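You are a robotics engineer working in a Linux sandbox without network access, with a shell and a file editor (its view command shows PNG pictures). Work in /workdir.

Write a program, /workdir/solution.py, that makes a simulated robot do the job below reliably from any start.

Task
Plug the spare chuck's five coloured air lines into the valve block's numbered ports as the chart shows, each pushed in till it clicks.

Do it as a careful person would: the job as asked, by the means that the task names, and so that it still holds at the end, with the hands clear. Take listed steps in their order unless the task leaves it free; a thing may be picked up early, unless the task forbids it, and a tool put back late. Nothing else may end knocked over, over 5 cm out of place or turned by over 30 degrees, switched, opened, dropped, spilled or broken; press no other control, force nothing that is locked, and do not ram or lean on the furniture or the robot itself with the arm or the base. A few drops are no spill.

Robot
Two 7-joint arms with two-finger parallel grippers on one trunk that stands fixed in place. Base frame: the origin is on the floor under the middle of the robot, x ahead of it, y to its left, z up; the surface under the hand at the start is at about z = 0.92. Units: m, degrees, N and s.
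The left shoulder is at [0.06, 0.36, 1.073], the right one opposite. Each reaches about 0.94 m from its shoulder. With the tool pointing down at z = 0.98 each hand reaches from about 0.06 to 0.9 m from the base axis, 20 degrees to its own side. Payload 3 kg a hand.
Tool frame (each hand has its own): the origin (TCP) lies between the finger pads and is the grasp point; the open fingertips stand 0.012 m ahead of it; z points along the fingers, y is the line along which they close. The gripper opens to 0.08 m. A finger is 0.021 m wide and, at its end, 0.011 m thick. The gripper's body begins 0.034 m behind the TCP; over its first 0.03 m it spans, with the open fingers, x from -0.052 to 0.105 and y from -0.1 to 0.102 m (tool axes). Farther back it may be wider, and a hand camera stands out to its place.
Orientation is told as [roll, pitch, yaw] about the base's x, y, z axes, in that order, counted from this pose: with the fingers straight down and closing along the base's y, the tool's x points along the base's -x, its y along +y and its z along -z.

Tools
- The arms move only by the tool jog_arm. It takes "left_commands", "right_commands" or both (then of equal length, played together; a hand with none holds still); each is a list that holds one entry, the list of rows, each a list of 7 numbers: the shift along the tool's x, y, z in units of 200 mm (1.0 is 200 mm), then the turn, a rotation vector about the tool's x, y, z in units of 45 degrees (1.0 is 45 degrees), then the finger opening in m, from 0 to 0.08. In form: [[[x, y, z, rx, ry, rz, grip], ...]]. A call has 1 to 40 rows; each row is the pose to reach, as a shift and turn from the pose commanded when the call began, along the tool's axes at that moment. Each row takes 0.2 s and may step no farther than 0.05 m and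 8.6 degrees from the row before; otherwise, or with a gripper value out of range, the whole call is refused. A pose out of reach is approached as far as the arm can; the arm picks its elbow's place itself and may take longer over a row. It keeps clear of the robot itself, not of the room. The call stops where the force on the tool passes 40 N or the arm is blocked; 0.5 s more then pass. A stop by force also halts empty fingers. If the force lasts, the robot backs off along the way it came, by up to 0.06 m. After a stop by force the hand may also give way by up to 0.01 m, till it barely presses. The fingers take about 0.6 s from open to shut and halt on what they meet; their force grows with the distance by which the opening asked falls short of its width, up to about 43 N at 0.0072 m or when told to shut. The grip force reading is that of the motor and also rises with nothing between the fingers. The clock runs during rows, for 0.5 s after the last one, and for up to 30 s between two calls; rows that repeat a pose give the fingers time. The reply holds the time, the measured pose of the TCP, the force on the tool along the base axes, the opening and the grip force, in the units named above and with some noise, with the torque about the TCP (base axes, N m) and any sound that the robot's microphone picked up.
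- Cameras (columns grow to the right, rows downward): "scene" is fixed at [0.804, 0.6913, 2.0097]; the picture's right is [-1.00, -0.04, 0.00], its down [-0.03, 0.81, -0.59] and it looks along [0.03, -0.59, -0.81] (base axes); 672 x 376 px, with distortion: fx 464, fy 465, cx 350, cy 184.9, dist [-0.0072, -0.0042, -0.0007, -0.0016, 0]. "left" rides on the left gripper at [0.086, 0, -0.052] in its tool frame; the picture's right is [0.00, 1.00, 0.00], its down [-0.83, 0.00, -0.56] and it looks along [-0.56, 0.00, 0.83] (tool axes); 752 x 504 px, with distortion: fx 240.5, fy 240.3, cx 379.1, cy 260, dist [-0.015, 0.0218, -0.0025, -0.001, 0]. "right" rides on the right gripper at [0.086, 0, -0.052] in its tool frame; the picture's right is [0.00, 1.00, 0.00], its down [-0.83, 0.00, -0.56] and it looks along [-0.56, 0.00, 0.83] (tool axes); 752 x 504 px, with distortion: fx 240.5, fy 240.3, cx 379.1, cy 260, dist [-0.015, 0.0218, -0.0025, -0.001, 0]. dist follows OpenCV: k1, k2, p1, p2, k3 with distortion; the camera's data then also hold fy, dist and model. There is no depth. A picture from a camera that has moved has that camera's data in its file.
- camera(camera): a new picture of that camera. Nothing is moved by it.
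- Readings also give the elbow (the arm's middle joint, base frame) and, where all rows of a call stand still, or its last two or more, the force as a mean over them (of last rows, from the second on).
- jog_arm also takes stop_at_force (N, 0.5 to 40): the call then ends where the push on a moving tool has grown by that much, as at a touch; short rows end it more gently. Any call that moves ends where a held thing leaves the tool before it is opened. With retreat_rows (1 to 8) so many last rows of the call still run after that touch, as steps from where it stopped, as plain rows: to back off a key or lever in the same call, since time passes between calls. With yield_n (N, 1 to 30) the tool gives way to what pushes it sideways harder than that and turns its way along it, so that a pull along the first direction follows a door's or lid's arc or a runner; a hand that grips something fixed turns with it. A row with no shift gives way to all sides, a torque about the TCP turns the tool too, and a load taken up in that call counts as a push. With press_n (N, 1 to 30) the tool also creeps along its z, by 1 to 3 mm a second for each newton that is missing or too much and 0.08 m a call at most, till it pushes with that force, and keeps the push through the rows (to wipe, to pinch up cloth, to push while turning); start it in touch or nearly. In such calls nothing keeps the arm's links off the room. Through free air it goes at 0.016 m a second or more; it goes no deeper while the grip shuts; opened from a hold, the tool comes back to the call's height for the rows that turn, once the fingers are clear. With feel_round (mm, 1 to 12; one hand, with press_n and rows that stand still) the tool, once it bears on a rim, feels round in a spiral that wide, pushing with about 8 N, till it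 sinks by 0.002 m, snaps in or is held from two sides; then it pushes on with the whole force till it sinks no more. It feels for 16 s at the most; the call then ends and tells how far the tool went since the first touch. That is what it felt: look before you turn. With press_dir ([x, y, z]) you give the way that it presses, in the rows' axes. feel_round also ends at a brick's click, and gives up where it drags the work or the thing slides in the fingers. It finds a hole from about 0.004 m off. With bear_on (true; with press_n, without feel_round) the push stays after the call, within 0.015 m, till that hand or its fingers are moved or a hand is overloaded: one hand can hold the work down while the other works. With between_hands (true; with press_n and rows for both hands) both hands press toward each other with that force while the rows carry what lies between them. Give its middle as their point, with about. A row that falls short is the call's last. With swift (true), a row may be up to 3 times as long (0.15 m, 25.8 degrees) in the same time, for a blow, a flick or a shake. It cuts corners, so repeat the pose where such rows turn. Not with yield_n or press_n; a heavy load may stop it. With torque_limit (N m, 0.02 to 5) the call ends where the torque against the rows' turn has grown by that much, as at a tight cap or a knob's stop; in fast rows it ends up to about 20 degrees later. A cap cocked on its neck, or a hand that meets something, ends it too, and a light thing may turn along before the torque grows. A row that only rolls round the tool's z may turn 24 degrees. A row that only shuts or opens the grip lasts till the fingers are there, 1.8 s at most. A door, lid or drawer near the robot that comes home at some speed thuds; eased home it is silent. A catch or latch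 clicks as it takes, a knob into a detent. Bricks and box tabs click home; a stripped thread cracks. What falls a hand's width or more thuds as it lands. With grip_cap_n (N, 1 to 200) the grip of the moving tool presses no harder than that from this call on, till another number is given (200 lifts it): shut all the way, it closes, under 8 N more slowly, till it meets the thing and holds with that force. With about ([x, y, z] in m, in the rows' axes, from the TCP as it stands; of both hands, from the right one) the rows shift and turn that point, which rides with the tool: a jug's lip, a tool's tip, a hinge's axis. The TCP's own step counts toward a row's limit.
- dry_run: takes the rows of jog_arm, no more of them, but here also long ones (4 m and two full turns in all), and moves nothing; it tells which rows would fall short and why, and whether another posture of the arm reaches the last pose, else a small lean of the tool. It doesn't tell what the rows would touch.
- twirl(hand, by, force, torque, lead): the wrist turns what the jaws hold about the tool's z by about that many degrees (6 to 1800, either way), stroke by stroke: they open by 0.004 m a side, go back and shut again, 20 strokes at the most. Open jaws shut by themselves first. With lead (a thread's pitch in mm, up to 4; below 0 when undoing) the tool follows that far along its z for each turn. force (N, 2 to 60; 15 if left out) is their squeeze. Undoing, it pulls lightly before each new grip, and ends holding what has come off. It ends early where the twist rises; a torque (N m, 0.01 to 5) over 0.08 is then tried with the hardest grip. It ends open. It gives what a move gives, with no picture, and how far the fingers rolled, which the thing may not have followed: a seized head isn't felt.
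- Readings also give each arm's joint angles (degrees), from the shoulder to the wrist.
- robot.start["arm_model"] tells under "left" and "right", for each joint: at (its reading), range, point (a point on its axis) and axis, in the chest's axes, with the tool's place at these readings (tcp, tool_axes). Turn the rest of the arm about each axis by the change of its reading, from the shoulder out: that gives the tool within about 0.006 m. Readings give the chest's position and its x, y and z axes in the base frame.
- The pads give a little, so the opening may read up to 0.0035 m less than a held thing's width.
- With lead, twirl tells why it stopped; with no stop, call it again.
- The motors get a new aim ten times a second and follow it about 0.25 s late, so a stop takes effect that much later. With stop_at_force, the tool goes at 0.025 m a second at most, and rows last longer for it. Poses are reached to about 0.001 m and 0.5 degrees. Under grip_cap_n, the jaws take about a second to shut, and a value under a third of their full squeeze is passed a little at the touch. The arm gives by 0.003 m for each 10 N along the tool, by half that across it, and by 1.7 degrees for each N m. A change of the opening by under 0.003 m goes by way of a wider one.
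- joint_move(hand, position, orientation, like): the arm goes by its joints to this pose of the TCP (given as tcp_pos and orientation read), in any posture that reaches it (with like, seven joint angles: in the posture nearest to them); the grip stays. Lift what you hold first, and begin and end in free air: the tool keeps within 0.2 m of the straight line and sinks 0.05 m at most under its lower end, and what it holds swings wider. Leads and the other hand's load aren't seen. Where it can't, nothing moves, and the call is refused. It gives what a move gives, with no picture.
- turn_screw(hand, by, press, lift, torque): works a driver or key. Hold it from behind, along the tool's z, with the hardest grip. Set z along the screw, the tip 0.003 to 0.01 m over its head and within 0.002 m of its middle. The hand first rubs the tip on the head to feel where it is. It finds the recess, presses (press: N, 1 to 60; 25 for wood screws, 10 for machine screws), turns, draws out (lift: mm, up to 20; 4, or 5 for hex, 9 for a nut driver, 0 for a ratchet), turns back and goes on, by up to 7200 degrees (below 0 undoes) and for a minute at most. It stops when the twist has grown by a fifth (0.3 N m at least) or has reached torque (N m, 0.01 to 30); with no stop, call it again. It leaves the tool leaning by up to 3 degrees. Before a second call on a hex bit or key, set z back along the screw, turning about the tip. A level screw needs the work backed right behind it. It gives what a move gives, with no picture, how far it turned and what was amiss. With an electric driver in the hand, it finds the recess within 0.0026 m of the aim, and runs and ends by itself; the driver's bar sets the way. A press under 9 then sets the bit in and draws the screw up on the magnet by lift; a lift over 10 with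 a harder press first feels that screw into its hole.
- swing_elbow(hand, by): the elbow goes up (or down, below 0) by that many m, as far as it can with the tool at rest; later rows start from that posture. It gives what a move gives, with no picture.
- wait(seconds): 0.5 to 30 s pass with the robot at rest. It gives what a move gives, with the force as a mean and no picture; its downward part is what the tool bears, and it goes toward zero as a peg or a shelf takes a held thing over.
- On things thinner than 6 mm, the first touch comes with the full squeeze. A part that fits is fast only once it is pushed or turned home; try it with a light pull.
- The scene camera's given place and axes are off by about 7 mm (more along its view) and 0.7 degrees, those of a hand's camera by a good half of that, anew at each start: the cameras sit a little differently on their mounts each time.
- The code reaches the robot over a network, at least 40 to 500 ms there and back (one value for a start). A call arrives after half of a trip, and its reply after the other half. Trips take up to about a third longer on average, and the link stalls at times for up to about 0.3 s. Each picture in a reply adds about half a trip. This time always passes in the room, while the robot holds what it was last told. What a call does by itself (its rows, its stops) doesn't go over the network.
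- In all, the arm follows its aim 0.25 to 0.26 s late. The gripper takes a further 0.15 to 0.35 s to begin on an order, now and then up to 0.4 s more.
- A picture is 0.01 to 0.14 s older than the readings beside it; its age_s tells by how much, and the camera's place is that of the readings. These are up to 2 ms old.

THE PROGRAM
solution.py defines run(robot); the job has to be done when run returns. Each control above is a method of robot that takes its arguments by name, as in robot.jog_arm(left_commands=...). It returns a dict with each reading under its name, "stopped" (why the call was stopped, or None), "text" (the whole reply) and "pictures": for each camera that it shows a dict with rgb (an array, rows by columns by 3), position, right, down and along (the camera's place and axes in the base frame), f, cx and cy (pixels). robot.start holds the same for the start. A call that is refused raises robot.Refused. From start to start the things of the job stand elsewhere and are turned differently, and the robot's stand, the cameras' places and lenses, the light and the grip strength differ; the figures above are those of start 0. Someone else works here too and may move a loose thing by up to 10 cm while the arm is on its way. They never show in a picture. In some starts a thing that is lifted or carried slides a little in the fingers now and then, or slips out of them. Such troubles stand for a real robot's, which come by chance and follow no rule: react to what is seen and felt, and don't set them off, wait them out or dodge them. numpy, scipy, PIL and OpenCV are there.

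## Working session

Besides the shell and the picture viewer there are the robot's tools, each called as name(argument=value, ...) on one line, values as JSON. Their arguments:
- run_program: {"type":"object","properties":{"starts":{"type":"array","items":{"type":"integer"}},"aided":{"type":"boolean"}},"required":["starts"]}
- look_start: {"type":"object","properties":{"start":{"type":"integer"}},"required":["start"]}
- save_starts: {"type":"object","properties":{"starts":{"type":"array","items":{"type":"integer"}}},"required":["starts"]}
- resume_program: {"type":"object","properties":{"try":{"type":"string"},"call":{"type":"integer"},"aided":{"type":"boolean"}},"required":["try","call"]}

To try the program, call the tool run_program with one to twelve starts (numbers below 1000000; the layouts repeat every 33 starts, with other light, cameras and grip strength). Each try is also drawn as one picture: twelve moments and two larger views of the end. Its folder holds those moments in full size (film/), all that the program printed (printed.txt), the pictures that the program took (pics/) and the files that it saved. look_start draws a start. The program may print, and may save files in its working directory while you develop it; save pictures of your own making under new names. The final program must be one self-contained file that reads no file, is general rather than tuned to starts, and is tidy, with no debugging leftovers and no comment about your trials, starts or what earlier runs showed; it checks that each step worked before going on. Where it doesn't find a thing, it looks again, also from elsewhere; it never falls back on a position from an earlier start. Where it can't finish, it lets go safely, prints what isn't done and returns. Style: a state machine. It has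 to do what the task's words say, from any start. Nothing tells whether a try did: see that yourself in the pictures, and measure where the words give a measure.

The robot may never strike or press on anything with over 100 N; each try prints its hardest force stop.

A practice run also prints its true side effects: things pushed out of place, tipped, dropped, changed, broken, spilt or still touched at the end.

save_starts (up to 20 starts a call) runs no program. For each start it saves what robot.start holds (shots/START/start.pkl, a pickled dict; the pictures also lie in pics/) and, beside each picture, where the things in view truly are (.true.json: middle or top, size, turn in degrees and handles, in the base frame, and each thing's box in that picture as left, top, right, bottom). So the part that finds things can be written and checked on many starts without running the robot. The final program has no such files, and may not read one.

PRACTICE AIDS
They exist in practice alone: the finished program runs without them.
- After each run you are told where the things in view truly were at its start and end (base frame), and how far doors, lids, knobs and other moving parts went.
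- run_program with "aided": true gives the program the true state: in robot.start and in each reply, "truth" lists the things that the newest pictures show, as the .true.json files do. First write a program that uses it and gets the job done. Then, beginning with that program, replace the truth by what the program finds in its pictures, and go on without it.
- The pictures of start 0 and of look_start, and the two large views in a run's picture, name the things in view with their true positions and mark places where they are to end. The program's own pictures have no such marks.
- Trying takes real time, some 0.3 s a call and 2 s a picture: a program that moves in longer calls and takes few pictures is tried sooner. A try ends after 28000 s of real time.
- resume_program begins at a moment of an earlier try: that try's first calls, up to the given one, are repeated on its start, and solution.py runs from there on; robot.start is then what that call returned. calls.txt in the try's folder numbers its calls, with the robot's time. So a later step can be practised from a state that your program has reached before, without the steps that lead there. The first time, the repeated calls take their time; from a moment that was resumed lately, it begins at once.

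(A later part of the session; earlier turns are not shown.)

run_program(starts=[1001,1005,1007,1010,1013,1016,1018,1020,1022,1029])

```text
start 1001: the program ran to its end; ended at 270 s after 173 calls; force stops 0; side effects: none; picture: runs/021_start1001/film.png
truly, at the start (base frame, m): yellow air line middle [0.561, 0.01, 0.923]; yellow air plug middle [0.652, 0.014, 0.927], turned -41.0 degrees; blue air line middle [0.558, -0.011, 0.923]; blue air plug middle [0.676, -0.029, 0.927], turned -45.0 degrees; white air line middle [0.551, -0.031, 0.923]; white air plug middle [0.688, -0.074, 0.927], turned -52.0 degrees; red air line middle [0.56, -0.046, 0.923]; red air plug middle [0.732, -0.086, 0.927], turned -42.0 degrees; green air line middle [0.574, -0.068, 0.923]; green air plug middle [0.783, -0.126, 0.927], turned -40.0 degrees; port chart middle [0.449, 0.253, 0.987], turned -50.0 degrees; finished parts tray middle [0.629, 0.347, 0.935], turned -45.0 degrees; finished workpiece middle [0.792, 0.212, 0.933], turned 35.0 degrees; nail brush middle [0.792, 0.071, 0.937], turned -45.0 degrees; rubber stamp middle [0.905, 0.156, 0.959], turned -45.0 degrees; steel parts dish middle [0.848, 0.425, 0.941], turned -45.0 degrees
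truly, at the end (base frame, m): yellow air line middle [0.596, 0.006, 0.937]; yellow air plug middle [0.707, 0.003, 0.956], turned -45.0 degrees; blue air line middle [0.572, 0.006, 0.932]; blue air plug middle [0.68, 0.03, 0.956], turned -45.0 degrees; white air line middle [0.593, -0.021, 0.931]; white air plug middle [0.761, -0.051, 0.956], turned -45.0 degrees; red air line middle [0.596, -0.041, 0.93]; red air plug middle [0.788, -0.077, 0.956], turned -45.0 degrees; green air line middle [0.536, -0.033, 0.929]; green air plug middle [0.734, -0.024, 0.956], turned -45.0 degrees; nail brush middle [0.792, 0.071, 0.937], turned -45.0 degrees; hex key middle [0.898, -0.035, 0.922], turned -35.0 degrees; sponge middle [0.948, 0.043, 0.936]; finished workpiece middle [0.792, 0.212, 0.933], turned 35.0 degrees; rubber stamp middle [0.905, 0.156, 0.959], turned -45.0 degrees; port chart middle [0.449, 0.253, 0.987], turned -50.0 degrees
truly, parts that move: air supply valve turns from 0 (shut) to 90 (open) degrees: 90 at the start, 90 to 90 on the way, 90 at the end; chuck valve turns from 0 (shut) to 90 (open) degrees: 0 at the start, 0 to 0 on the way, 0 at the end
Done: blue in port 1, yellow in port 2, green in port 3, white in port 4, red in port 5

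start 1005: the program ran to its end; ended at 276 s after 170 calls; force stops 0; side effects: none; picture: runs/021_start1005/film.png
truly, at the start (base frame, m): yellow air line middle [0.526, 0.044, 0.923]; yellow air plug middle [0.619, 0.043, 0.927], turned -42.0 degrees; blue air line middle [0.517, 0.018, 0.923]; blue air plug middle [0.629, -0.011, 0.927], turned -42.0 degrees; white air line middle [0.519, 0.001, 0.923]; white air plug middle [0.651, -0.038, 0.927], turned -39.0 degrees; red air line middle [0.521, -0.014, 0.923]; red air plug middle [0.686, -0.061, 0.927], turned -42.0 degrees; green air line middle [0.535, -0.033, 0.923]; green air plug middle [0.744, -0.089, 0.927], turned -45.0 degrees; port chart middle [0.363, 0.248, 0.987], turned -47.0 degrees; finished parts tray middle [0.594, 0.382, 0.935], turned -45.0 degrees; finished workpiece middle [0.757, 0.247, 0.933], turned 35.0 degrees; nail brush middle [0.757, 0.106, 0.937], turned -45.0 degrees; cut-out slug middle [0.675, 0.547, 0.929], turned -50.0 degrees
truly, at the end (base frame, m): yellow air line middle [0.561, 0.041, 0.937]; yellow air plug middle [0.672, 0.038, 0.956], turned -45.0 degrees; blue air line middle [0.535, 0.042, 0.931]; blue air plug middle [0.645, 0.065, 0.956], turned -45.0 degrees; white air line middle [0.557, 0.015, 0.931]; white air plug middle [0.725, -0.016, 0.956], turned -45.0 degrees; red air line middle [0.564, -0.005, 0.93]; red air plug middle [0.752, -0.042, 0.956], turned -45.0 degrees; green air line middle [0.505, -0.001, 0.929]; green air plug middle [0.699, 0.011, 0.956], turned -45.0 degrees; nail brush middle [0.757, 0.106, 0.937], turned -45.0 degrees; hex key middle [0.863, 0.0, 0.922], turned -35.0 degrees; sponge middle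 [0.912, 0.078, 0.936]; finished workpiece middle [0.757, 0.247, 0.933], turned 35.0 degrees; rubber stamp middle [0.87, 0.191, 0.959], turned -45.0 degrees; port chart middle [0.363, 0.248, 0.987], turned -47.0 degrees
truly, parts that move: air supply valve turns from 0 (shut) to 90 (open) degrees: 90 at the start, 90 to 90 on the way, 90 at the end; chuck valve turns from 0 (shut) to 90 (open) degrees: 0 at the start, 0 to 0 on the way, 0 at the end
Done: blue in port 1, yellow in port 2, green in port 3, white in port 4, red in port 5

start 1007: the program ran to its end; ended at 239 s after 170 calls; force stops 0; side effects: none; picture: runs/021_start1007/film.png
truly, at the start (base frame, m): yellow air line middle [0.546, 0.086, 0.923]; yellow air plug middle [0.626, 0.094, 0.927], turned -41.0 degrees; blue air line middle [0.551, 0.061, 0.923]; blue air plug middle [0.661, 0.047, 0.927], turned -38.0 degrees; white air line middle [0.548, 0.039, 0.923]; white air plug middle [0.679, 0.001, 0.927], turned -48.0 degrees; red air line middle [0.557, 0.025, 0.923]; red air plug middle [0.725, -0.007, 0.927], turned -44.0 degrees; green air line middle [0.571, 0.0, 0.923]; green air plug middle [0.781, -0.069, 0.927], turned -39.0 degrees; port chart middle [0.442, 0.3, 0.987], turned -39.0 degrees; finished parts tray middle [0.629, 0.417, 0.935], turned -45.0 degrees; finished workpiece middle [0.792, 0.283, 0.933], turned 35.0 degrees; nail brush middle [0.792, 0.141, 0.937], turned -45.0 degrees; hex key middle [0.898, 0.035, 0.922], turned -35.0 degrees; rubber stamp middle [0.905, 0.226, 0.959], turned -45.0 degrees
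truly, at the end (base frame, m): yellow air line middle [0.598, 0.075, 0.938]; yellow air plug middle [0.707, 0.073, 0.956], turned -45.0 degrees; blue air line middle [0.562, 0.081, 0.932]; blue air plug middle [0.68, 0.1, 0.956], turned -45.0 degrees; white air line middle [0.601, 0.049, 0.932]; white air plug middle [0.761, 0.02, 0.956], turned -45.0 degrees; red air line middle [0.598, 0.029, 0.929]; red air plug middle [0.788, -0.007, 0.956], turned -45.0 degrees; green air line middle [0.533, 0.04, 0.929]; green air plug middle [0.734, 0.047, 0.956], turned -44.0 degrees; nail brush middle [0.792, 0.141, 0.937], turned -45.0 degrees; hex key middle [0.898, 0.035, 0.922], turned -35.0 degrees; sponge middle [0.948, 0.113, 0.936]; finished workpiece middle [0.792, 0.283, 0.933], turned 35.0 degrees; rubber stamp middle [0.905, 0.226, 0.959], turned -45.0 degrees; port chart middle [0.442, 0.3, 0.987], turned -39.0 degrees
truly, parts that move: air supply valve turns from 0 (shut) to 90 (open) degrees: 90 at the start, 90 to 90 on the way, 90 at the end; chuck valve turns from 0 (shut) to 90 (open) degrees: 0 at the start, 0 to 0 on the way, 0 at the end
Done: blue in port 1, yellow in port 2, green in port 3, white in port 4, red in port 5

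start 1010: the program ran to its end; ended at 251 s after 171 calls; force stops 0; side effects: none; picture: runs/021_start1010/film.png
truly, at the start (base frame, m): yellow air line middle [0.523, 0.113, 0.923]; yellow air plug middle [0.619, 0.105, 0.927], turned -50.0 degrees; blue air line middle [0.515, 0.091, 0.923]; blue air plug middle [0.627, 0.063, 0.927], turned -46.0 degrees; white air line middle [0.523, 0.077, 0.923]; white air plug middle [0.669, 0.047, 0.927], turned -45.0 degrees; red air line middle [0.521, 0.059, 0.923]; red air plug middle [0.688, 0.012, 0.927], turned -46.0 degrees; green air line middle [0.516, 0.037, 0.923]; green air plug middle [0.704, -0.031, 0.927], turned -51.0 degrees; port chart middle [0.35, 0.296, 0.987], turned -62.0 degrees; finished parts tray middle [0.594, 0.453, 0.935], turned -45.0 degrees; finished workpiece middle [0.756, 0.318, 0.933], turned 35.0 degrees
truly, at the end (base frame, m): yellow air line middle [0.561, 0.112, 0.937]; yellow air plug middle [0.672, 0.109, 0.956], turned -45.0 degrees; blue air line middle [0.534, 0.113, 0.931]; blue air plug middle [0.645, 0.136, 0.956], turned -45.0 degrees; white air line middle [0.555, 0.086, 0.931]; white air plug middle [0.725, 0.055, 0.956], turned -45.0 degrees; red air line middle [0.566, 0.065, 0.931]; red air plug middle [0.752, 0.029, 0.956], turned -45.0 degrees; green air line middle [0.512, 0.074, 0.929]; green air plug middle [0.699, 0.082, 0.956], turned -45.0 degrees; nail brush middle [0.757, 0.177, 0.937], turned -45.0 degrees; hex key middle [0.863, 0.071, 0.922], turned -35.0 degrees; sponge middle [0.912, 0.149, 0.936]; finished workpiece middle [0.756, 0.318, 0.933], turned 35.0 degrees; rubber stamp middle [0.87, 0.262, 0.959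], turned -45.0 degrees; port chart middle [0.35, 0.296, 0.987], turned -62.0 degrees
truly, parts that move: air supply valve turns from 0 (shut) to 90 (open) degrees: 90 at the start, 90 to 90 on the way, 90 at the end; chuck valve turns from 0 (shut) to 90 (open) degrees: 0 at the start, 0 to 0 on the way, 0 at the end
Done: blue in port 1, yellow in port 2, green in port 3, white in port 4, red in port 5

start 1013: the program ran to its end; ended at 268 s after 171 calls; force stops 0; side effects: none; picture: runs/021_start1013/film.png
truly, at the start (base frame, m): yellow air line middle [0.398, -0.272, 0.923]; yellow air plug middle [0.462, -0.331, 0.927], turned -94.0 degrees; blue air line middle [0.383, -0.292, 0.923]; blue air plug middle [0.455, -0.38, 0.927], turned -93.0 degrees; white air line middle [0.375, -0.316, 0.923]; white air plug middle [0.457, -0.437, 0.927], turned -85.0 degrees; red air line middle [0.368, -0.326, 0.923]; red air plug middle [0.469, -0.474, 0.927], turned -94.0 degrees; green air line middle [0.355, -0.346, 0.923]; green air plug middle [0.454, -0.535, 0.927], turned -90.0 degrees; port chart middle [0.417, -0.057, 0.987], turned -128.0 degrees; hex key middle [0.61, -0.56, 0.922], turned -80.0 degrees; nail brush middle [0.61, -0.41, 0.937], turned -90.0 degrees; finished parts tray middle [0.69, -0.1, 0.935], turned -90.0 degrees
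truly, at the end (base frame, m): yellow air line middle [0.425, -0.319, 0.938]; yellow air plug middle [0.502, -0.398, 0.956], turned -90.0 degrees; blue air line middle [0.408, -0.299, 0.932]; blue air plug middle [0.502, -0.36, 0.956], turned -90.0 degrees; white air line middle [0.404, -0.333, 0.931]; white air plug middle [0.502, -0.474, 0.956], turned -90.0 degrees; red air line middle [0.394, -0.354, 0.93]; red air plug middle [0.502, -0.512, 0.956], turned -90.0 degrees; green air line middle [0.36, -0.301, 0.929]; green air plug middle [0.502, -0.436, 0.956], turned -90.0 degrees; nail brush middle [0.61, -0.41, 0.937], turned -90.0 degrees; hex key middle [0.61, -0.56, 0.922], turned -80.0 degrees; sponge middle [0.7, -0.54, 0.936]; finished workpiece middle [0.71, -0.31, 0.933], turned -10.0 degrees; rubber stamp middle [0.75, -0.43, 0.959], turned -90.0 degrees; air supply valve middle [0.706, -0.691, 0.982], turned to 90.0 degrees (shut 0.0, open 90.0)
truly, parts that move: air supply valve turns from 0 (shut) to 90 (open) degrees: 90 at the start, 90 to 90 on the way, 90 at the end; chuck valve turns from 0 (shut) to 90 (open) degrees: 0 at the start, 0 to 0 on the way, 0 at the end
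Done: blue in port 1, yellow in port 2, green in port 3, white in port 4, red in port 5

start 1016: the program ran to its end; ended at 261 s after 185 calls; force stops 0; side effects: none; picture: runs/021_start1016/film.png
truly, at the start (base frame, m): yellow air line middle [0.505, 0.109, 0.925]; yellow air plug middle [0.576, 0.097, 0.927], turned -46.0 degrees; blue air line middle [0.519, 0.097, 0.923]; blue air plug middle [0.636, 0.085, 0.927], turned -42.0 degrees; white air line middle [0.52, 0.08, 0.923]; white air plug middle [0.661, 0.058, 0.927], turned -43.0 degrees; red air line middle [0.519, 0.057, 0.923]; red air plug middle [0.684, 0.006, 0.927], turned -44.0 degrees; green air line middle [0.521, 0.04, 0.923]; green air plug middle [0.712, -0.023, 0.927], turned -42.0 degrees; port chart middle [0.38, 0.321, 0.987], turned -20.0 degrees; finished parts tray middle [0.594, 0.453, 0.935], turned -45.0 degrees; finished workpiece middle [0.757, 0.318, 0.933], turned 35.0 degrees; nail brush middle [0.757, 0.177, 0.937], turned -45.0 degrees; rubber stamp middle [0.87, 0.262, 0.959], turned -45.0 degrees; hex key middle [0.863, 0.071, 0.922], turned -35.0 degrees
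truly, at the end (base frame, m): yellow air line middle [0.567, 0.11, 0.939]; yellow air plug middle [0.672, 0.109, 0.956], turned -45.0 degrees; blue air line middle [0.535, 0.112, 0.932]; blue air plug middle [0.645, 0.136, 0.956], turned -45.0 degrees; white air line middle [0.556, 0.085, 0.931]; white air plug middle [0.725, 0.055, 0.956], turned -45.0 degrees; red air line middle [0.565, 0.066, 0.932]; red air plug middle [0.752, 0.028, 0.956], turned -45.0 degrees; green air line middle [0.506, 0.078, 0.929]; green air plug middle [0.699, 0.082, 0.956], turned -45.0 degrees; nail brush middle [0.757, 0.177, 0.937], turned -45.0 degrees; hex key middle [0.863, 0.071, 0.922], turned -35.0 degrees; sponge middle [0.912, 0.148, 0.936]; port chart middle [0.38, 0.321, 0.987], turned -20.0 degrees; finished workpiece middle [0.757, 0.318, 0.933], turned 35.0 degrees; rubber stamp middle [0.87, 0.262, 0.959], turned -45.0 degrees
truly, parts that move: air supply valve turns from 0 (shut) to 90 (open) degrees: 90 at the start, 90 to 90 on the way, 90 at the end; chuck valve turns from 0 (shut) to 90 (open) degrees: 0 at the start, 0 to 0 on the way, 0 at the end
Done: blue in port 1, yellow in port 2, green in port 3, white in port 4, red in port 5

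start 1018: the program ran to its end; ended at 265 s after 170 calls; force stops 0; side effects: none; picture: runs/021_start1018/film.png
truly, at the start (base frame, m): yellow air line middle [0.395, -0.279, 0.923]; yellow air plug middle [0.454, -0.334, 0.927], turned -90.0 degrees; blue air line middle [0.386, -0.301, 0.923]; blue air plug middle [0.457, -0.399, 0.927], turned -86.0 degrees; white air line middle [0.369, -0.314, 0.923]; white air plug middle [0.44, -0.439, 0.927], turned -91.0 degrees; red air line middle [0.363, -0.327, 0.923]; red air plug middle [0.456, -0.478, 0.927], turned -91.0 degrees; green air line middle [0.354, -0.34, 0.923]; green air plug middle [0.458, -0.521, 0.927], turned -95.0 degrees; port chart middle [0.496, -0.038, 0.987], turned -108.0 degrees; finished parts tray middle [0.69, -0.1, 0.935], turned -90.0 degrees; nail brush middle [0.61, -0.41, 0.937], turned -90.0 degrees; hex key middle [0.61, -0.56, 0.922], turned -80.0 degrees
truly, at the end (base frame, m): yellow air line middle [0.426, -0.321, 0.937]; yellow air plug middle [0.502, -0.398, 0.956], turned -90.0 degrees; blue air line middle [0.407, -0.298, 0.931]; blue air plug middle [0.502, -0.36, 0.956], turned -90.0 degrees; white air line middle [0.404, -0.332, 0.931]; white air plug middle [0.502, -0.474, 0.956], turned -90.0 degrees; red air line middle [0.394, -0.353, 0.929]; red air plug middle [0.502, -0.512, 0.956], turned -90.0 degrees; green air line middle [0.362, -0.306, 0.929]; green air plug middle [0.502, -0.436, 0.956], turned -90.0 degrees; nail brush middle [0.61, -0.41, 0.937], turned -90.0 degrees; hex key middle [0.61, -0.56, 0.922], turned -80.0 degrees; sponge middle [0.7, -0.54, 0.936]; finished workpiece middle [0.71, -0.31, 0.933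], turned -10.0 degrees; rubber stamp middle [0.75, -0.43, 0.959], turned -90.0 degrees; air supply valve middle [0.706, -0.691, 0.982], turned to 90.0 degrees (shut 0.0, open 90.0)
truly, parts that move: air supply valve turns from 0 (shut) to 90 (open) degrees: 90 at the start, 90 to 90 on the way, 90 at the end; chuck valve turns from 0 (shut) to 90 (open) degrees: 0 at the start, 0 to 0 on the way, 0 at the end
Done: blue in port 1, yellow in port 2, green in port 3, white in port 4, red in port 5

start 1020: the program ran to its end; ended at 328 s after 200 calls; force stops 0; side effects: none; picture: runs/021_start1020/film.png
truly, at the start (base frame, m): yellow air line middle [0.395, -0.225, 0.923]; yellow air plug middle [0.454, -0.29, 0.927], turned -96.0 degrees; blue air line middle [0.375, -0.245, 0.923]; blue air plug middle [0.43, -0.337, 0.927], turned -90.0 degrees; white air line middle [0.37, -0.256, 0.923]; white air plug middle [0.451, -0.371, 0.927], turned -91.0 degrees; red air line middle [0.354, -0.271, 0.923]; red air plug middle [0.433, -0.418, 0.927], turned -93.0 degrees; green air line middle [0.349, -0.286, 0.923]; green air plug middle [0.46, -0.463, 0.927], turned -97.0 degrees; port chart middle [0.423, -0.007, 0.987], turned -82.0 degrees; nail brush middle [0.61, -0.36, 0.937], turned -90.0 degrees; hex key middle [0.61, -0.51, 0.922], turned -80.0 degrees
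truly, at the end (base frame, m): yellow air line middle [0.425, -0.269, 0.938]; yellow air plug middle [0.502, -0.348, 0.956], turned -90.0 degrees; blue air line middle [0.406, -0.242, 0.931]; blue air plug middle [0.502, -0.31, 0.956], turned -90.0 degrees; white air line middle [0.405, -0.291, 0.935]; white air plug middle [0.502, -0.424, 0.956], turned -90.0 degrees; red air line middle [0.396, -0.302, 0.93]; red air plug middle [0.502, -0.462, 0.956], turned -90.0 degrees; green air line middle [0.36, -0.262, 0.929]; green air plug middle [0.502, -0.386, 0.956], turned -90.0 degrees; nail brush middle [0.61, -0.36, 0.937], turned -90.0 degrees; hex key middle [0.61, -0.51, 0.922], turned -80.0 degrees; sponge middle [0.7, -0.49, 0.936]; finished workpiece middle [0.71, -0.26, 0.933], turned -10.0 degrees; rubber stamp middle [0.75, -0.38, 0.959], turned -90.0 degrees; air supply valve middle [0.706, -0.641, 0.982], turned to 90.0 degrees (shut 0.0, open 90.0)
truly, parts that move: air supply valve turns from 0 (shut) to 90 (open) degrees: 90 at the start, 90 to 90 on the way, 90 at the end; chuck valve turns from 0 (shut) to 90 (open) degrees: 0 at the start, 0 to 0 on the way, 0 at the end
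Done: blue in port 1, yellow in port 2, green in port 3, white in port 4, red in port 5

start 1022: the program ran to its end; ended at 302 s after 171 calls; force stops 0; side effects: none; picture: runs/021_start1022/film.png
truly, at the start (base frame, m): yellow air line middle [0.446, -0.228, 0.923]; yellow air plug middle [0.507, -0.277, 0.927], turned -84.0 degrees; blue air line middle [0.437, -0.251, 0.923]; blue air plug middle [0.508, -0.352, 0.927], turned -91.0 degrees; white air line middle [0.427, -0.265, 0.923]; white air plug middle [0.509, -0.392, 0.927], turned -91.0 degrees; red air line middle [0.413, -0.277, 0.923]; red air plug middle [0.501, -0.428, 0.927], turned -87.0 degrees; green air line middle [0.4, -0.299, 0.923]; green air plug middle [0.487, -0.492, 0.927], turned -91.0 degrees; port chart middle [0.556, 0.004, 0.987], turned -80.0 degrees; hex key middle [0.66, -0.51, 0.922], turned -80.0 degrees; finished parts tray middle [0.74, -0.05, 0.935], turned -90.0 degrees; nail brush middle [0.66, -0.36, 0.937], turned -90.0 degrees; finished workpiece middle [0.76, -0.26, 0.933], turned -10.0 degrees; air supply valve middle [0.756, -0.641, 0.982], turned to 90.0 degrees (shut 0.0, open 90.0)
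truly, at the end (base frame, m): yellow air line middle [0.476, -0.271, 0.937]; yellow air plug middle [0.552, -0.348, 0.956], turned -90.0 degrees; blue air line middle [0.457, -0.248, 0.931]; blue air plug middle [0.552, -0.31, 0.956], turned -90.0 degrees; white air line middle [0.454, -0.283, 0.93]; white air plug middle [0.552, -0.424, 0.956], turned -91.0 degrees; red air line middle [0.445, -0.301, 0.929]; red air plug middle [0.552, -0.462, 0.956], turned -90.0 degrees; green air line middle [0.41, -0.251, 0.929]; green air plug middle [0.552, -0.386, 0.955], turned -88.0 degrees; nail brush middle [0.66, -0.36, 0.937], turned -90.0 degrees; hex key middle [0.66, -0.51, 0.922], turned -80.0 degrees; sponge middle [0.75, -0.49, 0.936]; finished workpiece middle [0.76, -0.26, 0.933], turned -10.0 degrees; rubber stamp middle [0.8, -0.38, 0.959], turned -90.0 degrees; air supply valve middle [0.756, -0.641, 0.982], turned to 90.0 degrees (shut 0.0, open 90.0)
truly, parts that move: air supply valve turns from 0 (shut) to 90 (open) degrees: 90 at the start, 90 to 90 on the way, 90 at the end; chuck valve turns from 0 (shut) to 90 (open) degrees: 0 at the start, 0 to 0 on the way, 0 at the end
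Done: blue in port 1, yellow in port 2, green in port 3, white in port 4, red in port 5

start 1029: the program ran to its end; ended at 238 s after 171 calls; force stops 0; side effects: none; picture: runs/021_start1029/film.png
truly, at the start (base frame, m): yellow air line middle [0.349, -0.226, 0.923]; yellow air plug middle [0.414, -0.273, 0.927], turned -88.0 degrees; blue air line middle [0.342, -0.25, 0.923]; blue air plug middle [0.42, -0.348, 0.927], turned -90.0 degrees; white air line middle [0.321, -0.266, 0.923]; white air plug middle [0.391, -0.389, 0.927], turned -85.0 degrees; red air line middle [0.317, -0.277, 0.923]; red air plug middle [0.415, -0.428, 0.927], turned -90.0 degrees; green air line middle [0.304, -0.292, 0.923]; green air plug middle [0.405, -0.476, 0.927], turned -90.0 degrees; port chart middle [0.372, 0.007, 0.987], turned -106.0 degrees; nail brush middle [0.56, -0.36, 0.937], turned -90.0 degrees; hex key middle [0.56, -0.51, 0.922], turned -80.0 degrees; finished parts tray middle [0.64, -0.05, 0.935], turned -90.0 degrees; sponge middle [0.65, -0.49, 0.936]; finished workpiece middle [0.66, -0.26, 0.933], turned -10.0 degrees
truly, at the end (base frame, m): yellow air line middle [0.376, -0.27, 0.937]; yellow air plug middle [0.452, -0.348, 0.956], turned -91.0 degrees; blue air line middle [0.354, -0.242, 0.93]; blue air plug middle [0.452, -0.31, 0.956], turned -90.0 degrees; white air line middle [0.356, -0.286, 0.935]; white air plug middle [0.452, -0.424, 0.956], turned -90.0 degrees; red air line middle [0.343, -0.301, 0.929]; red air plug middle [0.452, -0.462, 0.956], turned -90.0 degrees; green air line middle [0.311, -0.252, 0.929]; green air plug middle [0.452, -0.386, 0.956], turned -90.0 degrees; nail brush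 middle [0.56, -0.36, 0.937], turned -90.0 degrees; hex key middle [0.56, -0.51, 0.922], turned -80.0 degrees; sponge middle [0.65, -0.49, 0.936]; finished workpiece middle [0.66, -0.26, 0.933], turned -10.0 degrees; rubber stamp middle [0.7, -0.38, 0.959], turned -90.0 degrees; air supply valve middle [0.656, -0.641, 0.982], turned to 90.0 degrees (shut 0.0, open 90.0)
truly, parts that move: air supply valve turns from 0 (shut) to 90 (open) degrees: 90 at the start, 90 to 90 on the way, 90 at the end; chuck valve turns from 0 (shut) to 90 (open) degrees: 0 at the start, 0 to 0 on the way, 0 at the end
Done: blue in port 1, yellow in port 2, green in port 3, white in port 4, red in port 5
```

```bash
cd /workdir && wc -l dev/main.py && python dev/sum.py runs/021* 2>&1 | head -80
```

```text
961 dev/main.py
021_start1001 Y>-0.18 B Y G>6.21 R W G | Done
021_start1005 Y>-0.18 B Y G>6.21 R W G | Done
021_start1007 Y>-0.18 B R>4.95 W Y R G | Done
021_start1010 Y>-0.18 B Y G>6.16 R W G | Done
021_start1013 Y>-0.18 B Y G>6.21 R W G | Done
021_start1016 Y>-0.18 B W>3.11 Y G>6.16 R W G | Done
021_start1018 Y>-0.18 B Y G>6.21 R W G | Done
021_start1020 G>5.17 G>6.16 R>4.95 W Y>-0.18 B Y R G | Done
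021_start1022 Y>-0.18 B Y G>6.21 R W G | Done
021_start1029 B Y R>4.30 G>6.18 R W G | Done
```

```bash
cd /workdir && sed -n 1,420p dev/main.py
```

```text
"""Plug the spare chuck's five air lines into the valve block, as the chart shows.

The left hand's camera reads the chart. The right hand measures the block, then takes the plugs one
by one from the bench and pushes each into its port till it clicks. A plug that lies where another
line is going to hang is first laid aside. Lengths are in m, angles in degrees.
"""
from collections import Counter, namedtuple
from itertools import product

import cv2
import numpy as np
from scipy.optimize import least_squares, linear_sum_assignment
from scipy.spatial.transform import Rotation as Rot

X, Y, Z = np.eye(3)
TOOL_DOWN = np.diag([-1.0, 1.0, -1.0])

# The valve block.
BENCH_Z = 0.92
PORT_PITCH, PORT_HEIGHT = 0.038, 0.036
BUTTON_HEIGHT, BUTTON_SETBACK = 0.077, 0.029
CHUCK_CORNER = (-0.194, 0.022, 0.062)  # of the chuck that is bolted down beside it, as in Block.at

# A plug, along its axis from its middle: ferrule, six-sided sleeve, nipple.
SLEEVE_REAR, SLEEVE_FRONT, PLUG_END = -0.0134, 0.0098, 0.023
SLEEVE_RADIUS, LYING_HEIGHT = 0.0079, 0.007
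SEAT = 0.010  # from the block's face to the middle of a plug that is home
LATCH_PLAY = 0.004  # a plug that stands out farther than this is not latched
HUES = {"red": 2, "yellow": 48, "green": 135, "blue": 220}
COLOURS = (*HUES, "white")

# The digits 1 to 5, each as one line through points (x, y) of a 9 by 18 field.
DIGIT_STROKES = ((2, 3, 5, 0, 5, 18),
                 (0, 4, 1, 1, 4, 0, 7, 1, 8, 5, 1, 15, 0, 18, 8, 18),
                 (0, 4, 1, 1, 4, 0, 7, 1, 8, 5, 5, 8, 8, 11, 8, 16, 4, 18, 1, 17, 0, 14),
                 (7, 18, 7, 0, 0, 13, 9, 13),
                 (8, 0, 1, 0, 1, 8, 5, 6, 8, 8, 8, 16, 4, 18, 1, 17, 0, 14))

# Handling.
PLUGGING_GRIP = 0.005  # how far behind the plug's middle the pads take it
REAR_GRIPS = (0.016, 0.026, 0.036)  # the same, to draw a plug out of a tight place
OPENING = 0.022
LEAN = 7
OVER_BENCH, OVER_LOOSE, OVER_SEATED = 0.021, 0.036, 0.062  # heights at which a carried plug clears these
STAND_OFF = 0.008  # from the face to the nipple before the push
HELD_LOOKS_HIGH = 0.001  # with its sides hidden by the fingers, a plug seems this much higher than it is
LEFT_HAND_REST = np.array([0.38, 0.42, 1.3])
SURVEY_PLACES = ((0.005, 0.06, 0.125, 13), (0.005, 0.05, 0.17, -9), (-0.08, 0.06, 0.15, 1), (0.1, 0.06, 0.15, 1),
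                 (0.005, 0.09, 0.26, -13))  # of the hand, as in Block.at, each with its lean


def unit(v):
    return v / np.linalg.norm(v)


def heading(yaw):
    return np.array([np.cos(np.radians(yaw)), np.sin(np.radians(yaw)), 0.0])


def wrap(angle):
    return (angle + 180) % 360 - 180


def tool_rot(yaw, lean=0.0, roll=0.0):
    """Tool axes with the fingers down, closing across the heading and leaning toward it."""
    return Rot.from_euler("xyz", [roll, -lean, yaw], degrees=True).as_matrix() @ TOOL_DOWN


def between(a, b, t):
    """The pose that lies the share t of the way from pose a to pose b."""
    turn = Rot.from_matrix(a[1].T @ b[1]).as_rotvec()
    return a[0] + t * (b[0] - a[0]), a[1] @ Rot.from_rotvec(t * turn).as_matrix()


def grid(centre, across, down, width, height, step):
    u = np.arange(-round(width / 2 / step), round(width / 2 / step) + 1) * step
    v = np.arange(-round(height / 2 / step), round(height / 2 / step) + 1) * step
    return centre + u[None, :, None] * across + v[:, None, None] * down


# ---------------------------------------------------------------------------------------------
# Cameras and the valve block


class View:
    """A picture with its camera. Mount is the camera's shift and turn from its given place."""

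    def __init__(self, picture, mount=np.zeros(6)):
        self.rgb = np.asarray(picture["rgb"], np.float32)
        self.focal = np.array([picture["f"], picture.get("fy", picture["f"])])
        self.middle = np.array([picture["cx"], picture["cy"]])
        self.dist = np.array(picture.get("dist", np.zeros(5)), float)
        self.given_pos = np.array(picture["position"], float)
        self.given_rot = Rot.from_matrix(np.array([picture[k] for k in ("right", "down", "along")]).T).as_matrix()
        self.correct(mount)

    def correct(self, mount):
        self.pos = self.given_pos + self.given_rot @ mount[:3]
        self.rot = self.given_rot @ Rot.from_rotvec(mount[3:]).as_matrix()

    def project(self, points):
        q = (np.asarray(points, float) - self.pos) @ self.rot
        depth = np.maximum(q[..., 2], 1e-3)
        x, y = np.clip(q[..., 0] / depth, -3, 3), np.clip(q[..., 1] / depth, -3, 3)
        k1, k2, p1, p2, k3 = self.dist
        r2 = x * x + y * y
        gain = 1 + r2 * (k1 + r2 * (k2 + r2 * k3))
        u = x * gain + 2 * p1 * x * y + p2 * (r2 + 2 * x * x)
        v = y * gain + p1 * (r2 + 2 * y * y) + 2 * p2 * x * y
        return np.stack([u, v], -1) * self.focal + self.middle

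    def sample(self, points, image=None):
        uv = self.project(points).astype(np.float32)
        return cv2.remap(self.rgb if image is None else image, uv[..., 0], uv[..., 1], cv2.INTER_LINEAR)


class Block:
    """Pose of the valve block: its middle port, and the heading that leads into the ports.
    These are numbered from the left."""

    def __init__(self, middle, yaw):
        self.middle, self.yaw = np.array(middle, float), yaw
        self.ahead = heading(yaw)
        self.right = np.cross(self.ahead, Z)
        self.bench = self.middle[2] - PORT_HEIGHT

    def port(self, number):
        return self.middle + (number - 3) * PORT_PITCH * self.right

    def seat(self, number):
        """Pose of a plug that is home in this port."""
        return Plug(self.port(number) - SEAT * self.ahead, self.yaw)

    def at(self, side, back, up):
        """The point so far right of the middle port, before the face and over the bench."""
        return self.middle + side * self.right - back * self.ahead + (up - PORT_HEIGHT) * Z

    def side(self, point):
        return (point - self.middle) @ self.right

    def back(self, point):
        return (self.middle - point) @ self.ahead


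def spot_block(views):
    """Rough pose of the block from the row of five orange buttons on its top, or None."""
    points = grid(np.array([0.6, -0.1, BENCH_Z + BUTTON_HEIGHT]), X, Y, 0.9, 1.2, 0.0015)
    ring = (np.abs(np.hypot(*np.mgrid[-5:6, -5:6]) - 4.3) < 0.6).astype(np.uint8)
    rows = []
    for view in views:
        r, g, b = cv2.split(cv2.GaussianBlur(view.rgb, (0, 0), 0.7))
        orange = cv2.GaussianBlur(view.sample(points, r - b - np.abs(g - 0.6 * b - 0.4 * r)), (0, 0), 1.0)
        dot = orange - 0.5 * (cv2.dilate(orange, ring) + cv2.filter2D(orange, -1, ring / ring.sum()))
        peak = (dot == cv2.dilate(dot, np.ones((7, 7), np.uint8))) & (dot > 6)
        dots, strength = points[peak], dot[peak]
        apart = np.linalg.norm(dots[:, None] - dots[None], axis=2)
        for first, last in zip(*np.nonzero(np.triu(np.abs(apart - 4 * PORT_PITCH) < 0.008))):
            miss = np.linalg.norm(np.linspace(dots[first], dots[last], 5)[:, None] - dots[None], axis=2)
            if miss.min(1).max() < 0.004:
                row = miss.argmin(1)
                rows.append((strength[row].min(), dots[row].mean(0), unit(np.cross(Z, dots[last] - dots[first]))))
    if not rows:
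        return None
    _, centre, ahead = max(rows, key=lambda row: row[0])
    ahead = ahead * np.sign(ahead @ centre)
    middle = centre - BUTTON_SETBACK * ahead + (PORT_HEIGHT - BUTTON_HEIGHT) * Z
    return Block(middle, np.degrees(np.arctan2(ahead[1], ahead[0])))


def see_ports(view, block, slack):
    """Sights (view, port number, pixel) of the open ports' rings, within slack of their expected places."""
    step, size = 0.00025, 0.022
    radius = np.linalg.norm(grid(np.zeros(3), X, Y, size, size, step), axis=2)
    brass, shade = (cv2.GaussianBlur(np.float32(np.select([radius < 0.006, radius < 0.0085], levels[:2], levels[2])), (0, 0), 2)
                    for levels in ((0.0, 1.0, 0.0), (0.15, 0.7, 1.0)))
    sights = []
    for number in range(1, 6):
        points = grid(block.port(number), block.right, -Z, size + 2 * slack, size + 2 * slack, step)
        r, g, b = cv2.split(view.sample(points))
        score = (cv2.matchTemplate((r + g) / 2 - b, brass, cv2.TM_CCOEFF_NORMED)
                 + cv2.matchTemplate(g, shade, cv2.TM_CCOEFF_NORMED)) / 2
        row, column = np.unravel_index(score.argmax(), score.shape)
        if score.max() > 0.8 and 0 < min(row, column) and max(row, column) < len(score) - 1:
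            right, down = (step * (index - (len(score) - 1) / 2 + 0.5 * (a - c) / (a - 2 * top + c)) for index, (a, top, c)
                           in ((column, score[row, column - 1:column + 2]), (row, score[row - 1:row + 2, column])))
            sights.append((view, number, view.project(block.port(number) + right * block.right - down * Z)))
    return sights


def fit_block(sights, block, mount):
    """Fit the block's pose and the camera's mount to the sights. Also returns the block's uncertainty."""
    views = {view for view, _, _ in sights}

    def misfit(x):
        trial = Block(x[6:9], np.degrees(x[9]))
        for view in views:
            view.correct(x[:6])
        pixels = [(view.project(trial.port(number)) - pixel) / 0.2 for view, number, pixel in sights]
        return np.concatenate(pixels + [x[:3] / 0.004, x[3:6] / 0.008, [(trial.bench - BENCH_Z) / 0.01]])

    start = np.r_[mount, block.middle, np.radians(block.yaw)]
    fit = least_squares(misfit, start, x_scale=0.001, loss="soft_l1", f_scale=2)
    spread = np.sqrt(np.abs(np.diag(np.linalg.pinv(fit.jac.T @ fit.jac))[6:9]).max())
    return Block(fit.x[6:9], np.degrees(fit.x[9])), fit.x[:6], spread * max(1.0, np.sqrt(np.mean(fit.fun ** 2)))


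# ---------------------------------------------------------------------------------------------
# Colours and the chart


def colour_map(view, block, colour):
    """How much each pixel looks like the colour (0 to 1), with the bench taken as dark grey."""
    bench = view.sample(grid(block.at(-0.05, 0.07, 0), block.right, block.ahead, 0.4, 0.12, 0.005))
    bench = bench[bench.sum(2) > 0]
    grey = np.median(bench if len(bench) > 50 else view.rgb.reshape(-1, 3), 0)
    hue, saturation, value = cv2.split(cv2.cvtColor(cv2.GaussianBlur(view.rgb, (0, 0), 0.8) / grey, cv2.COLOR_RGB2HSV))
    if colour == "white":
        return np.clip(value - 1, 0, 1) * np.clip((0.45 - saturation) / 0.15, 0, 1)
    hue_fits = np.clip((32 - np.abs(wrap(hue - HUES[colour]))) / 12, 0, 1)
    return hue_fits * np.clip((saturation - 0.25) / 0.3, 0, 1) * np.clip(value / 0.4, 0, 1)


def find_swatches(view, block, colour):
    """Solid bars of the colour, each as its middle and its long side in pixels."""
    mask = np.uint8(colour_map(view, block, colour) > 0.5)
    bars = []
    for outline in cv2.findContours(mask, cv2.RETR_EXTERNAL, cv2.CHAIN_APPROX_NONE)[0]:
        m = cv2.moments(outline)
        if m["m00"] > 100 and m["m00"] > 0.85 * cv2.contourArea(cv2.convexHull(outline)):
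            spreads, axes = np.linalg.eigh(np.array([[m["mu20"], m["mu11"]], [m["mu11"], m["mu02"]]]) / m["m00"])
            if 2 < np.sqrt(spreads[1] / spreads[0]) < 8:
                bars.append((np.array([m["m10"], m["m01"]]) / m["m00"], np.sqrt(12 * spreads[1]) * axes[:, 1]))
    return bars


def digit_scores(view, middle, along, down):
    """How well the digits 1 to 5 match the print on the left of a swatch; down is one row's step."""
    cell = np.float32(middle + grid(np.zeros(3), X, Y, 48, 48, 1)[..., :2] @ [along / 96, down / 32] - 0.77 * along)
    ink = -cv2.remap(view.rgb[..., 1], cell[..., 0], cell[..., 1], cv2.INTER_LINEAR)
    scores = []
    for strokes in DIGIT_STROKES:
        glyph = cv2.polylines(np.zeros((120, 90), np.uint8), [np.int32(np.reshape(strokes, (-1, 2)) * 5 + [22, 15])], False, 255, 16)
        glyph = cv2.GaussianBlur(np.float32(glyph), (0, 0), 4)
        scores.append(max(cv2.matchTemplate(ink, cv2.resize(glyph, size), cv2.TM_CCOEFF_NORMED).max()
                          for size in product((18, 21, 24), (26, 29))))
    return scores


def read_chart(view, block):
    """The port number for each colour, or None. The four hued swatches must stand in one column,
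    in the rows that their digits name; white has the row that is left."""
    upward = unit(np.subtract(*view.project(view.pos + view.rot[:, 2] + np.outer([0.01, 0], Z))))
    for bars in product(*(find_swatches(view, block, colour) for colour in HUES)):
        middles, sides = (np.array(part) for part in zip(*bars))
        lengths = np.linalg.norm(sides, axis=1)
        column = middles[(middles @ upward).argmin()] - middles[(middles @ upward).argmax()]
        if lengths.max() > 1.6 * lengths.min() or not 0.4 < np.linalg.norm(column) / lengths.mean() < 2:
            continue
        sides *= np.sign(sides @ [column[1], -column[0]])[:, None]
        for rows_apart in (4, 3):
            scores = np.array([digit_scores(view, middle, side, column / rows_apart * np.linalg.norm(side) / lengths.mean())
                               for middle, side in zip(middles, sides)])
            numbers = linear_sum_assignment(scores, maximize=True)[1] + 1
            (step, _), off_line = np.polyfit(numbers, middles, 1, full=True)[:2]
            in_rows = step @ column > 0 and np.sqrt(off_line.sum()) < 0.35 * np.linalg.norm(step)
            if in_rows and scores[range(4), numbers - 1].min() > 0.5:
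                return dict(zip(COLOURS, [*map(int, numbers), 15 - int(numbers.sum())]))
    return None


# ---------------------------------------------------------------------------------------------
# Plugs


class Plug:
    """Pose of a plug: its middle, and its axes (x toward the nipple, z through a flat of the sleeve)."""

    def __init__(self, centre, yaw, pitch=0.0, roll=0.0):
        self.centre, self.yaw, self.pitch, self.roll = np.array(centre, float), yaw, pitch, roll
        self.rot = Rot.from_euler("xyz", [roll, -pitch, yaw], degrees=True).as_matrix()
        self.axis = self.rot[:, 0]
        self.tip = self.centre + PLUG_END * self.axis

    def nudged(self, change):
        """The pose shifted by change[:3] (mm ahead, left, up) and turned by change[3:] (yaw, pitch, roll)."""
        ahead = heading(self.yaw)
        shift = change[0] * ahead + change[1] * np.cross(Z, ahead) + change[2] * Z
        return Plug(self.centre + shift / 1000, self.yaw + change[3], self.pitch + change[4], self.roll + change[5])

    def resting_height(self):
        """Height of its middle when, pitched as it is, it just touches the bench."""
        rise, run = self.axis[2], np.cos(np.radians(self.pitch))
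        return max(LYING_HEIGHT * run - min(SLEEVE_REAR * rise, SLEEVE_FRONT * rise), 0.003 * run + PLUG_END * abs(rise))

    def ring(self, along, radius, corners):
        angle = np.arange(corners) * 2 * np.pi / corners
        return self.centre + np.c_[np.full(corners, along), radius * np.cos(angle), radius * np.sin(angle)] @ self.rot.T

    def draw(self, view, pixels, blur):
        """Soft masks of the sleeve's faces, the ferrule and the nipple over the given pixels."""
        def fill(outline):
            edge = np.roll(outline, -1, 0) - outline
            normal = edge[:, ::-1] * [1, -1] / np.maximum(np.linalg.norm(edge, axis=1), 1e-6)[:, None]
            depth = np.float32((outline * normal).sum(1))[:, None] - np.float32(normal) @ pixels.reshape(2, -1)
            return 0.5 + 0.5 * np.tanh(depth.min(0) / (2 * blur)).reshape(pixels.shape[1:])

        def hull(*rings):
            outline = view.project(np.vstack(rings))
            return fill(outline[cv2.convexHull(np.float32(outline), returnPoints=False)[:, 0]])

        rear, front = (view.project(self.ring(along, SLEEVE_RADIUS, 6)) for along in (SLEEVE_REAR, SLEEVE_FRONT))
        sides = [np.array([rear[k], rear[k - 1], front[k - 1], front[k]]) for k in range(6)]
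        faces = np.array([fill(outline) for outline in sides + [rear, front[::-1]]])
        near = hull(self.ring(SLEEVE_REAR, 0.005, 10), self.ring(-PLUG_END, 0.0035, 10))
        far = hull(self.ring(SLEEVE_FRONT, 0.003, 10), self.ring(PLUG_END, 0.003, 10))
        if self.axis @ (view.pos - self.centre) > 0:
            near, far = far, near
        return np.dstack([*(faces * (1 - near)), near, far * (1 - faces.sum(0))])


def edges_round(view, plug, blur, detail):
    """The patch of the view round a plug: its pixels, which of them count, and their edges. None if out of view."""
    outline = view.project(np.vstack([plug.ring(along, SLEEVE_RADIUS + 0.004, 12)
                                      for along in (SLEEVE_REAR - 0.003, SLEEVE_FRONT + 0.003)]))
    low, high = outline.min(0).astype(int) - 6, outline.max(0).astype(int) + 7
    if (low < 0).any() or (high > view.rgb.shape[1::-1]).any():
        return None
    inside = cv2.fillConvexPoly(np.zeros((high - low)[::-1], np.uint8), cv2.convexHull(np.int32(outline - low)), 1) > 0
    patch = np.sqrt(view.rgb[low[1]:high[1], low[0]:high[0]])
    patch = cv2.GaussianBlur(patch - 0.6 * patch.mean(2, keepdims=True), (0, 0), blur)
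    edges = (patch - cv2.blur(patch, detail))[inside]
    pixels = np.float32(np.meshgrid(np.arange(low[0], high[0]), np.arange(low[1], high[1])))
    return view, pixels, inside, edges / (np.linalg.norm(edges) + 1e-6)


def fit_plug(views, plug, slack=(4, 4, 4, 10, 10, 8)):
    """Move the plug's pose till its drawing explains the edges in the views. Slack tells how far each
    number of Plug.nudged may plausibly change. Returns the pose and the share that it explains."""
    slack = np.array(slack, float)
    for blur, detail in ((1.2, (21, 21)), (0.5, (9, 9))):
        patches = list(filter(None, (edges_round(view, plug, blur, detail) for view in views)))
        if not patches:
            return plug, 0.0

        def misfit(x):
            trial, parts = plug.nudged(x * slack), []
            for view, pixels, inside, edges in patches:
                masks = trial.draw(view, pixels, blur)
                basis = (masks - cv2.blur(masks, detail))[inside].astype(float)
                shades = np.linalg.solve(basis.T @ basis + 0.3 * np.eye(basis.shape[1]), basis.T @ edges)
                parts.append((edges - basis @ shades).ravel())
            return np.concatenate(parts + [0.04 * x])

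        x = np.zeros(6)
        rest = misfit(x)
        for _ in range(12):
            slope = np.array([(misfit(x + 0.01 * e) - rest) / 0.01 for e in np.eye(6)])
            step = np.linalg.solve(slope @ slope.T, -slope @ rest)
            step, rest = min([(0 * step, rest)] + [(g * step, misfit(x + g * step)) for g in (1.0, 2.5)],
                             key=lambda option: option[1] @ option[1])
            x = x + step
            if np.abs(step).max() < 0.01:
                break
        plug = plug.nudged(x * slack)
    return plug, 1 - rest[:-6] @ rest[:-6] / len(patches)


def plug_likeness(views, maps, poses):
    """For poses (rows of x, y, z, yaw, pitch): colour on the sleeve and on the line behind it, none round about."""
    sleeve = (-11, -6, -2, 3, 8)
    marks = [(1.0, [(x, y, z) for x in sleeve for y, z in ((-6, 2), (0, 7), (6, 2))]),
             (0.25, [(x, 0, 0) for x in (-26, -29, -32)]),
             (-0.7, [(x, y, 0) for x in sleeve for y in (-12, 12)]),
             (-0.3, [(14, -4, 7), (14, 0, 7), (14, 4, 7), (26, 0, 7), (32, 0, 3)]),
             (-0.2, [(-18, -6, 5), (-18, 6, 5), (-24, -6, 3), (-24, 6, 3)])]
    weights = np.concatenate([np.full(len(places), weight / len(places)) for weight, places in marks])
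    turns = Rot.from_euler("yz", np.c_[-poses[:, 4], poses[:, 3]], degrees=True).as_matrix()
    points = poses[:, None, :3] + np.concatenate([places for _, places in marks]) / 1000 @ turns.transpose(0, 2, 1)
    return np.mean([view.sample(points, shown) @ weights for view, shown in zip(views, maps)], 0)


def find_plug(views, block, colour):
    """Search the space before the block for the plug of this colour. Returns its pose or None."""
    maps = [colour_map(view, block, colour) for view in views]
    planes = np.array([grid(block.at(0.03, 0.125, up), block.right, block.ahead, 0.5, 0.24, 0.002)
                       for up in (0.011, 0.02, 0.03, 0.04)])
    coloured = [np.min([view.sample(plane, shown) for view, shown in zip(views, maps)], 0) for plane in planes]
    thick = np.array([cv2.blur(layer, (5, 5)) - cv2.blur(layer, (15, 15)) for layer in coloured])
    seeds = np.repeat(planes.reshape(-1, 3)[np.argsort(thick, None)[-400:]] - 0.004 * Z, 12, 0)
    chance = np.random.default_rng(0)
    poses = np.c_[seeds, block.yaw + chance.normal(0, 70, len(seeds)), np.zeros(len(seeds))]
    for spread in (1.0, 0.8, 0.6, 0.4, 0.3, 0.2, 0.1):
        poses += spread * chance.normal(size=poses.shape) * [0.003, 0.003, 0.003, 12, 8]
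        poses[:, 2] = np.maximum(poses[:, 2], block.bench + LYING_HEIGHT)
        scores = plug_likeness(views, maps, poses) - 0.002 * np.abs(poses[:, 4])
        poses = np.repeat(poses[np.argsort(-scores)[:40]], 30, 0)
    if scores.max() < 0.6:
        return None
    plug, explained = fit_plug(views, Plug(poses[0, :3], *poses[0, 3:]))
    return plug if explained > 0.2 else None


def confirms(view, plug):
    """Whether the view shows the plug where it is thought to be."""
    seen, explained = fit_plug([view], plug, (4, 4, 0.3, 10, 2, 4))
    return explained > 0.2 and np.linalg.norm(seen.centre - plug.centre) < 0.0035


def looks_like(view, block, colour, plug):
    """Whether the view shows the colour all along the top of the sleeve."""
    top = plug.centre + np.outer(np.linspace(-0.01, 0.006, 9), plug.axis) + 0.006 * Z
    return view.sample(top[None], colour_map(view, block, colour)).mean() > 0.5


# ---------------------------------------------------------------------------------------------
# The hand, and room for it

Grasp = namedtuple("Grasp", "pos yaw lean opening grip")
```

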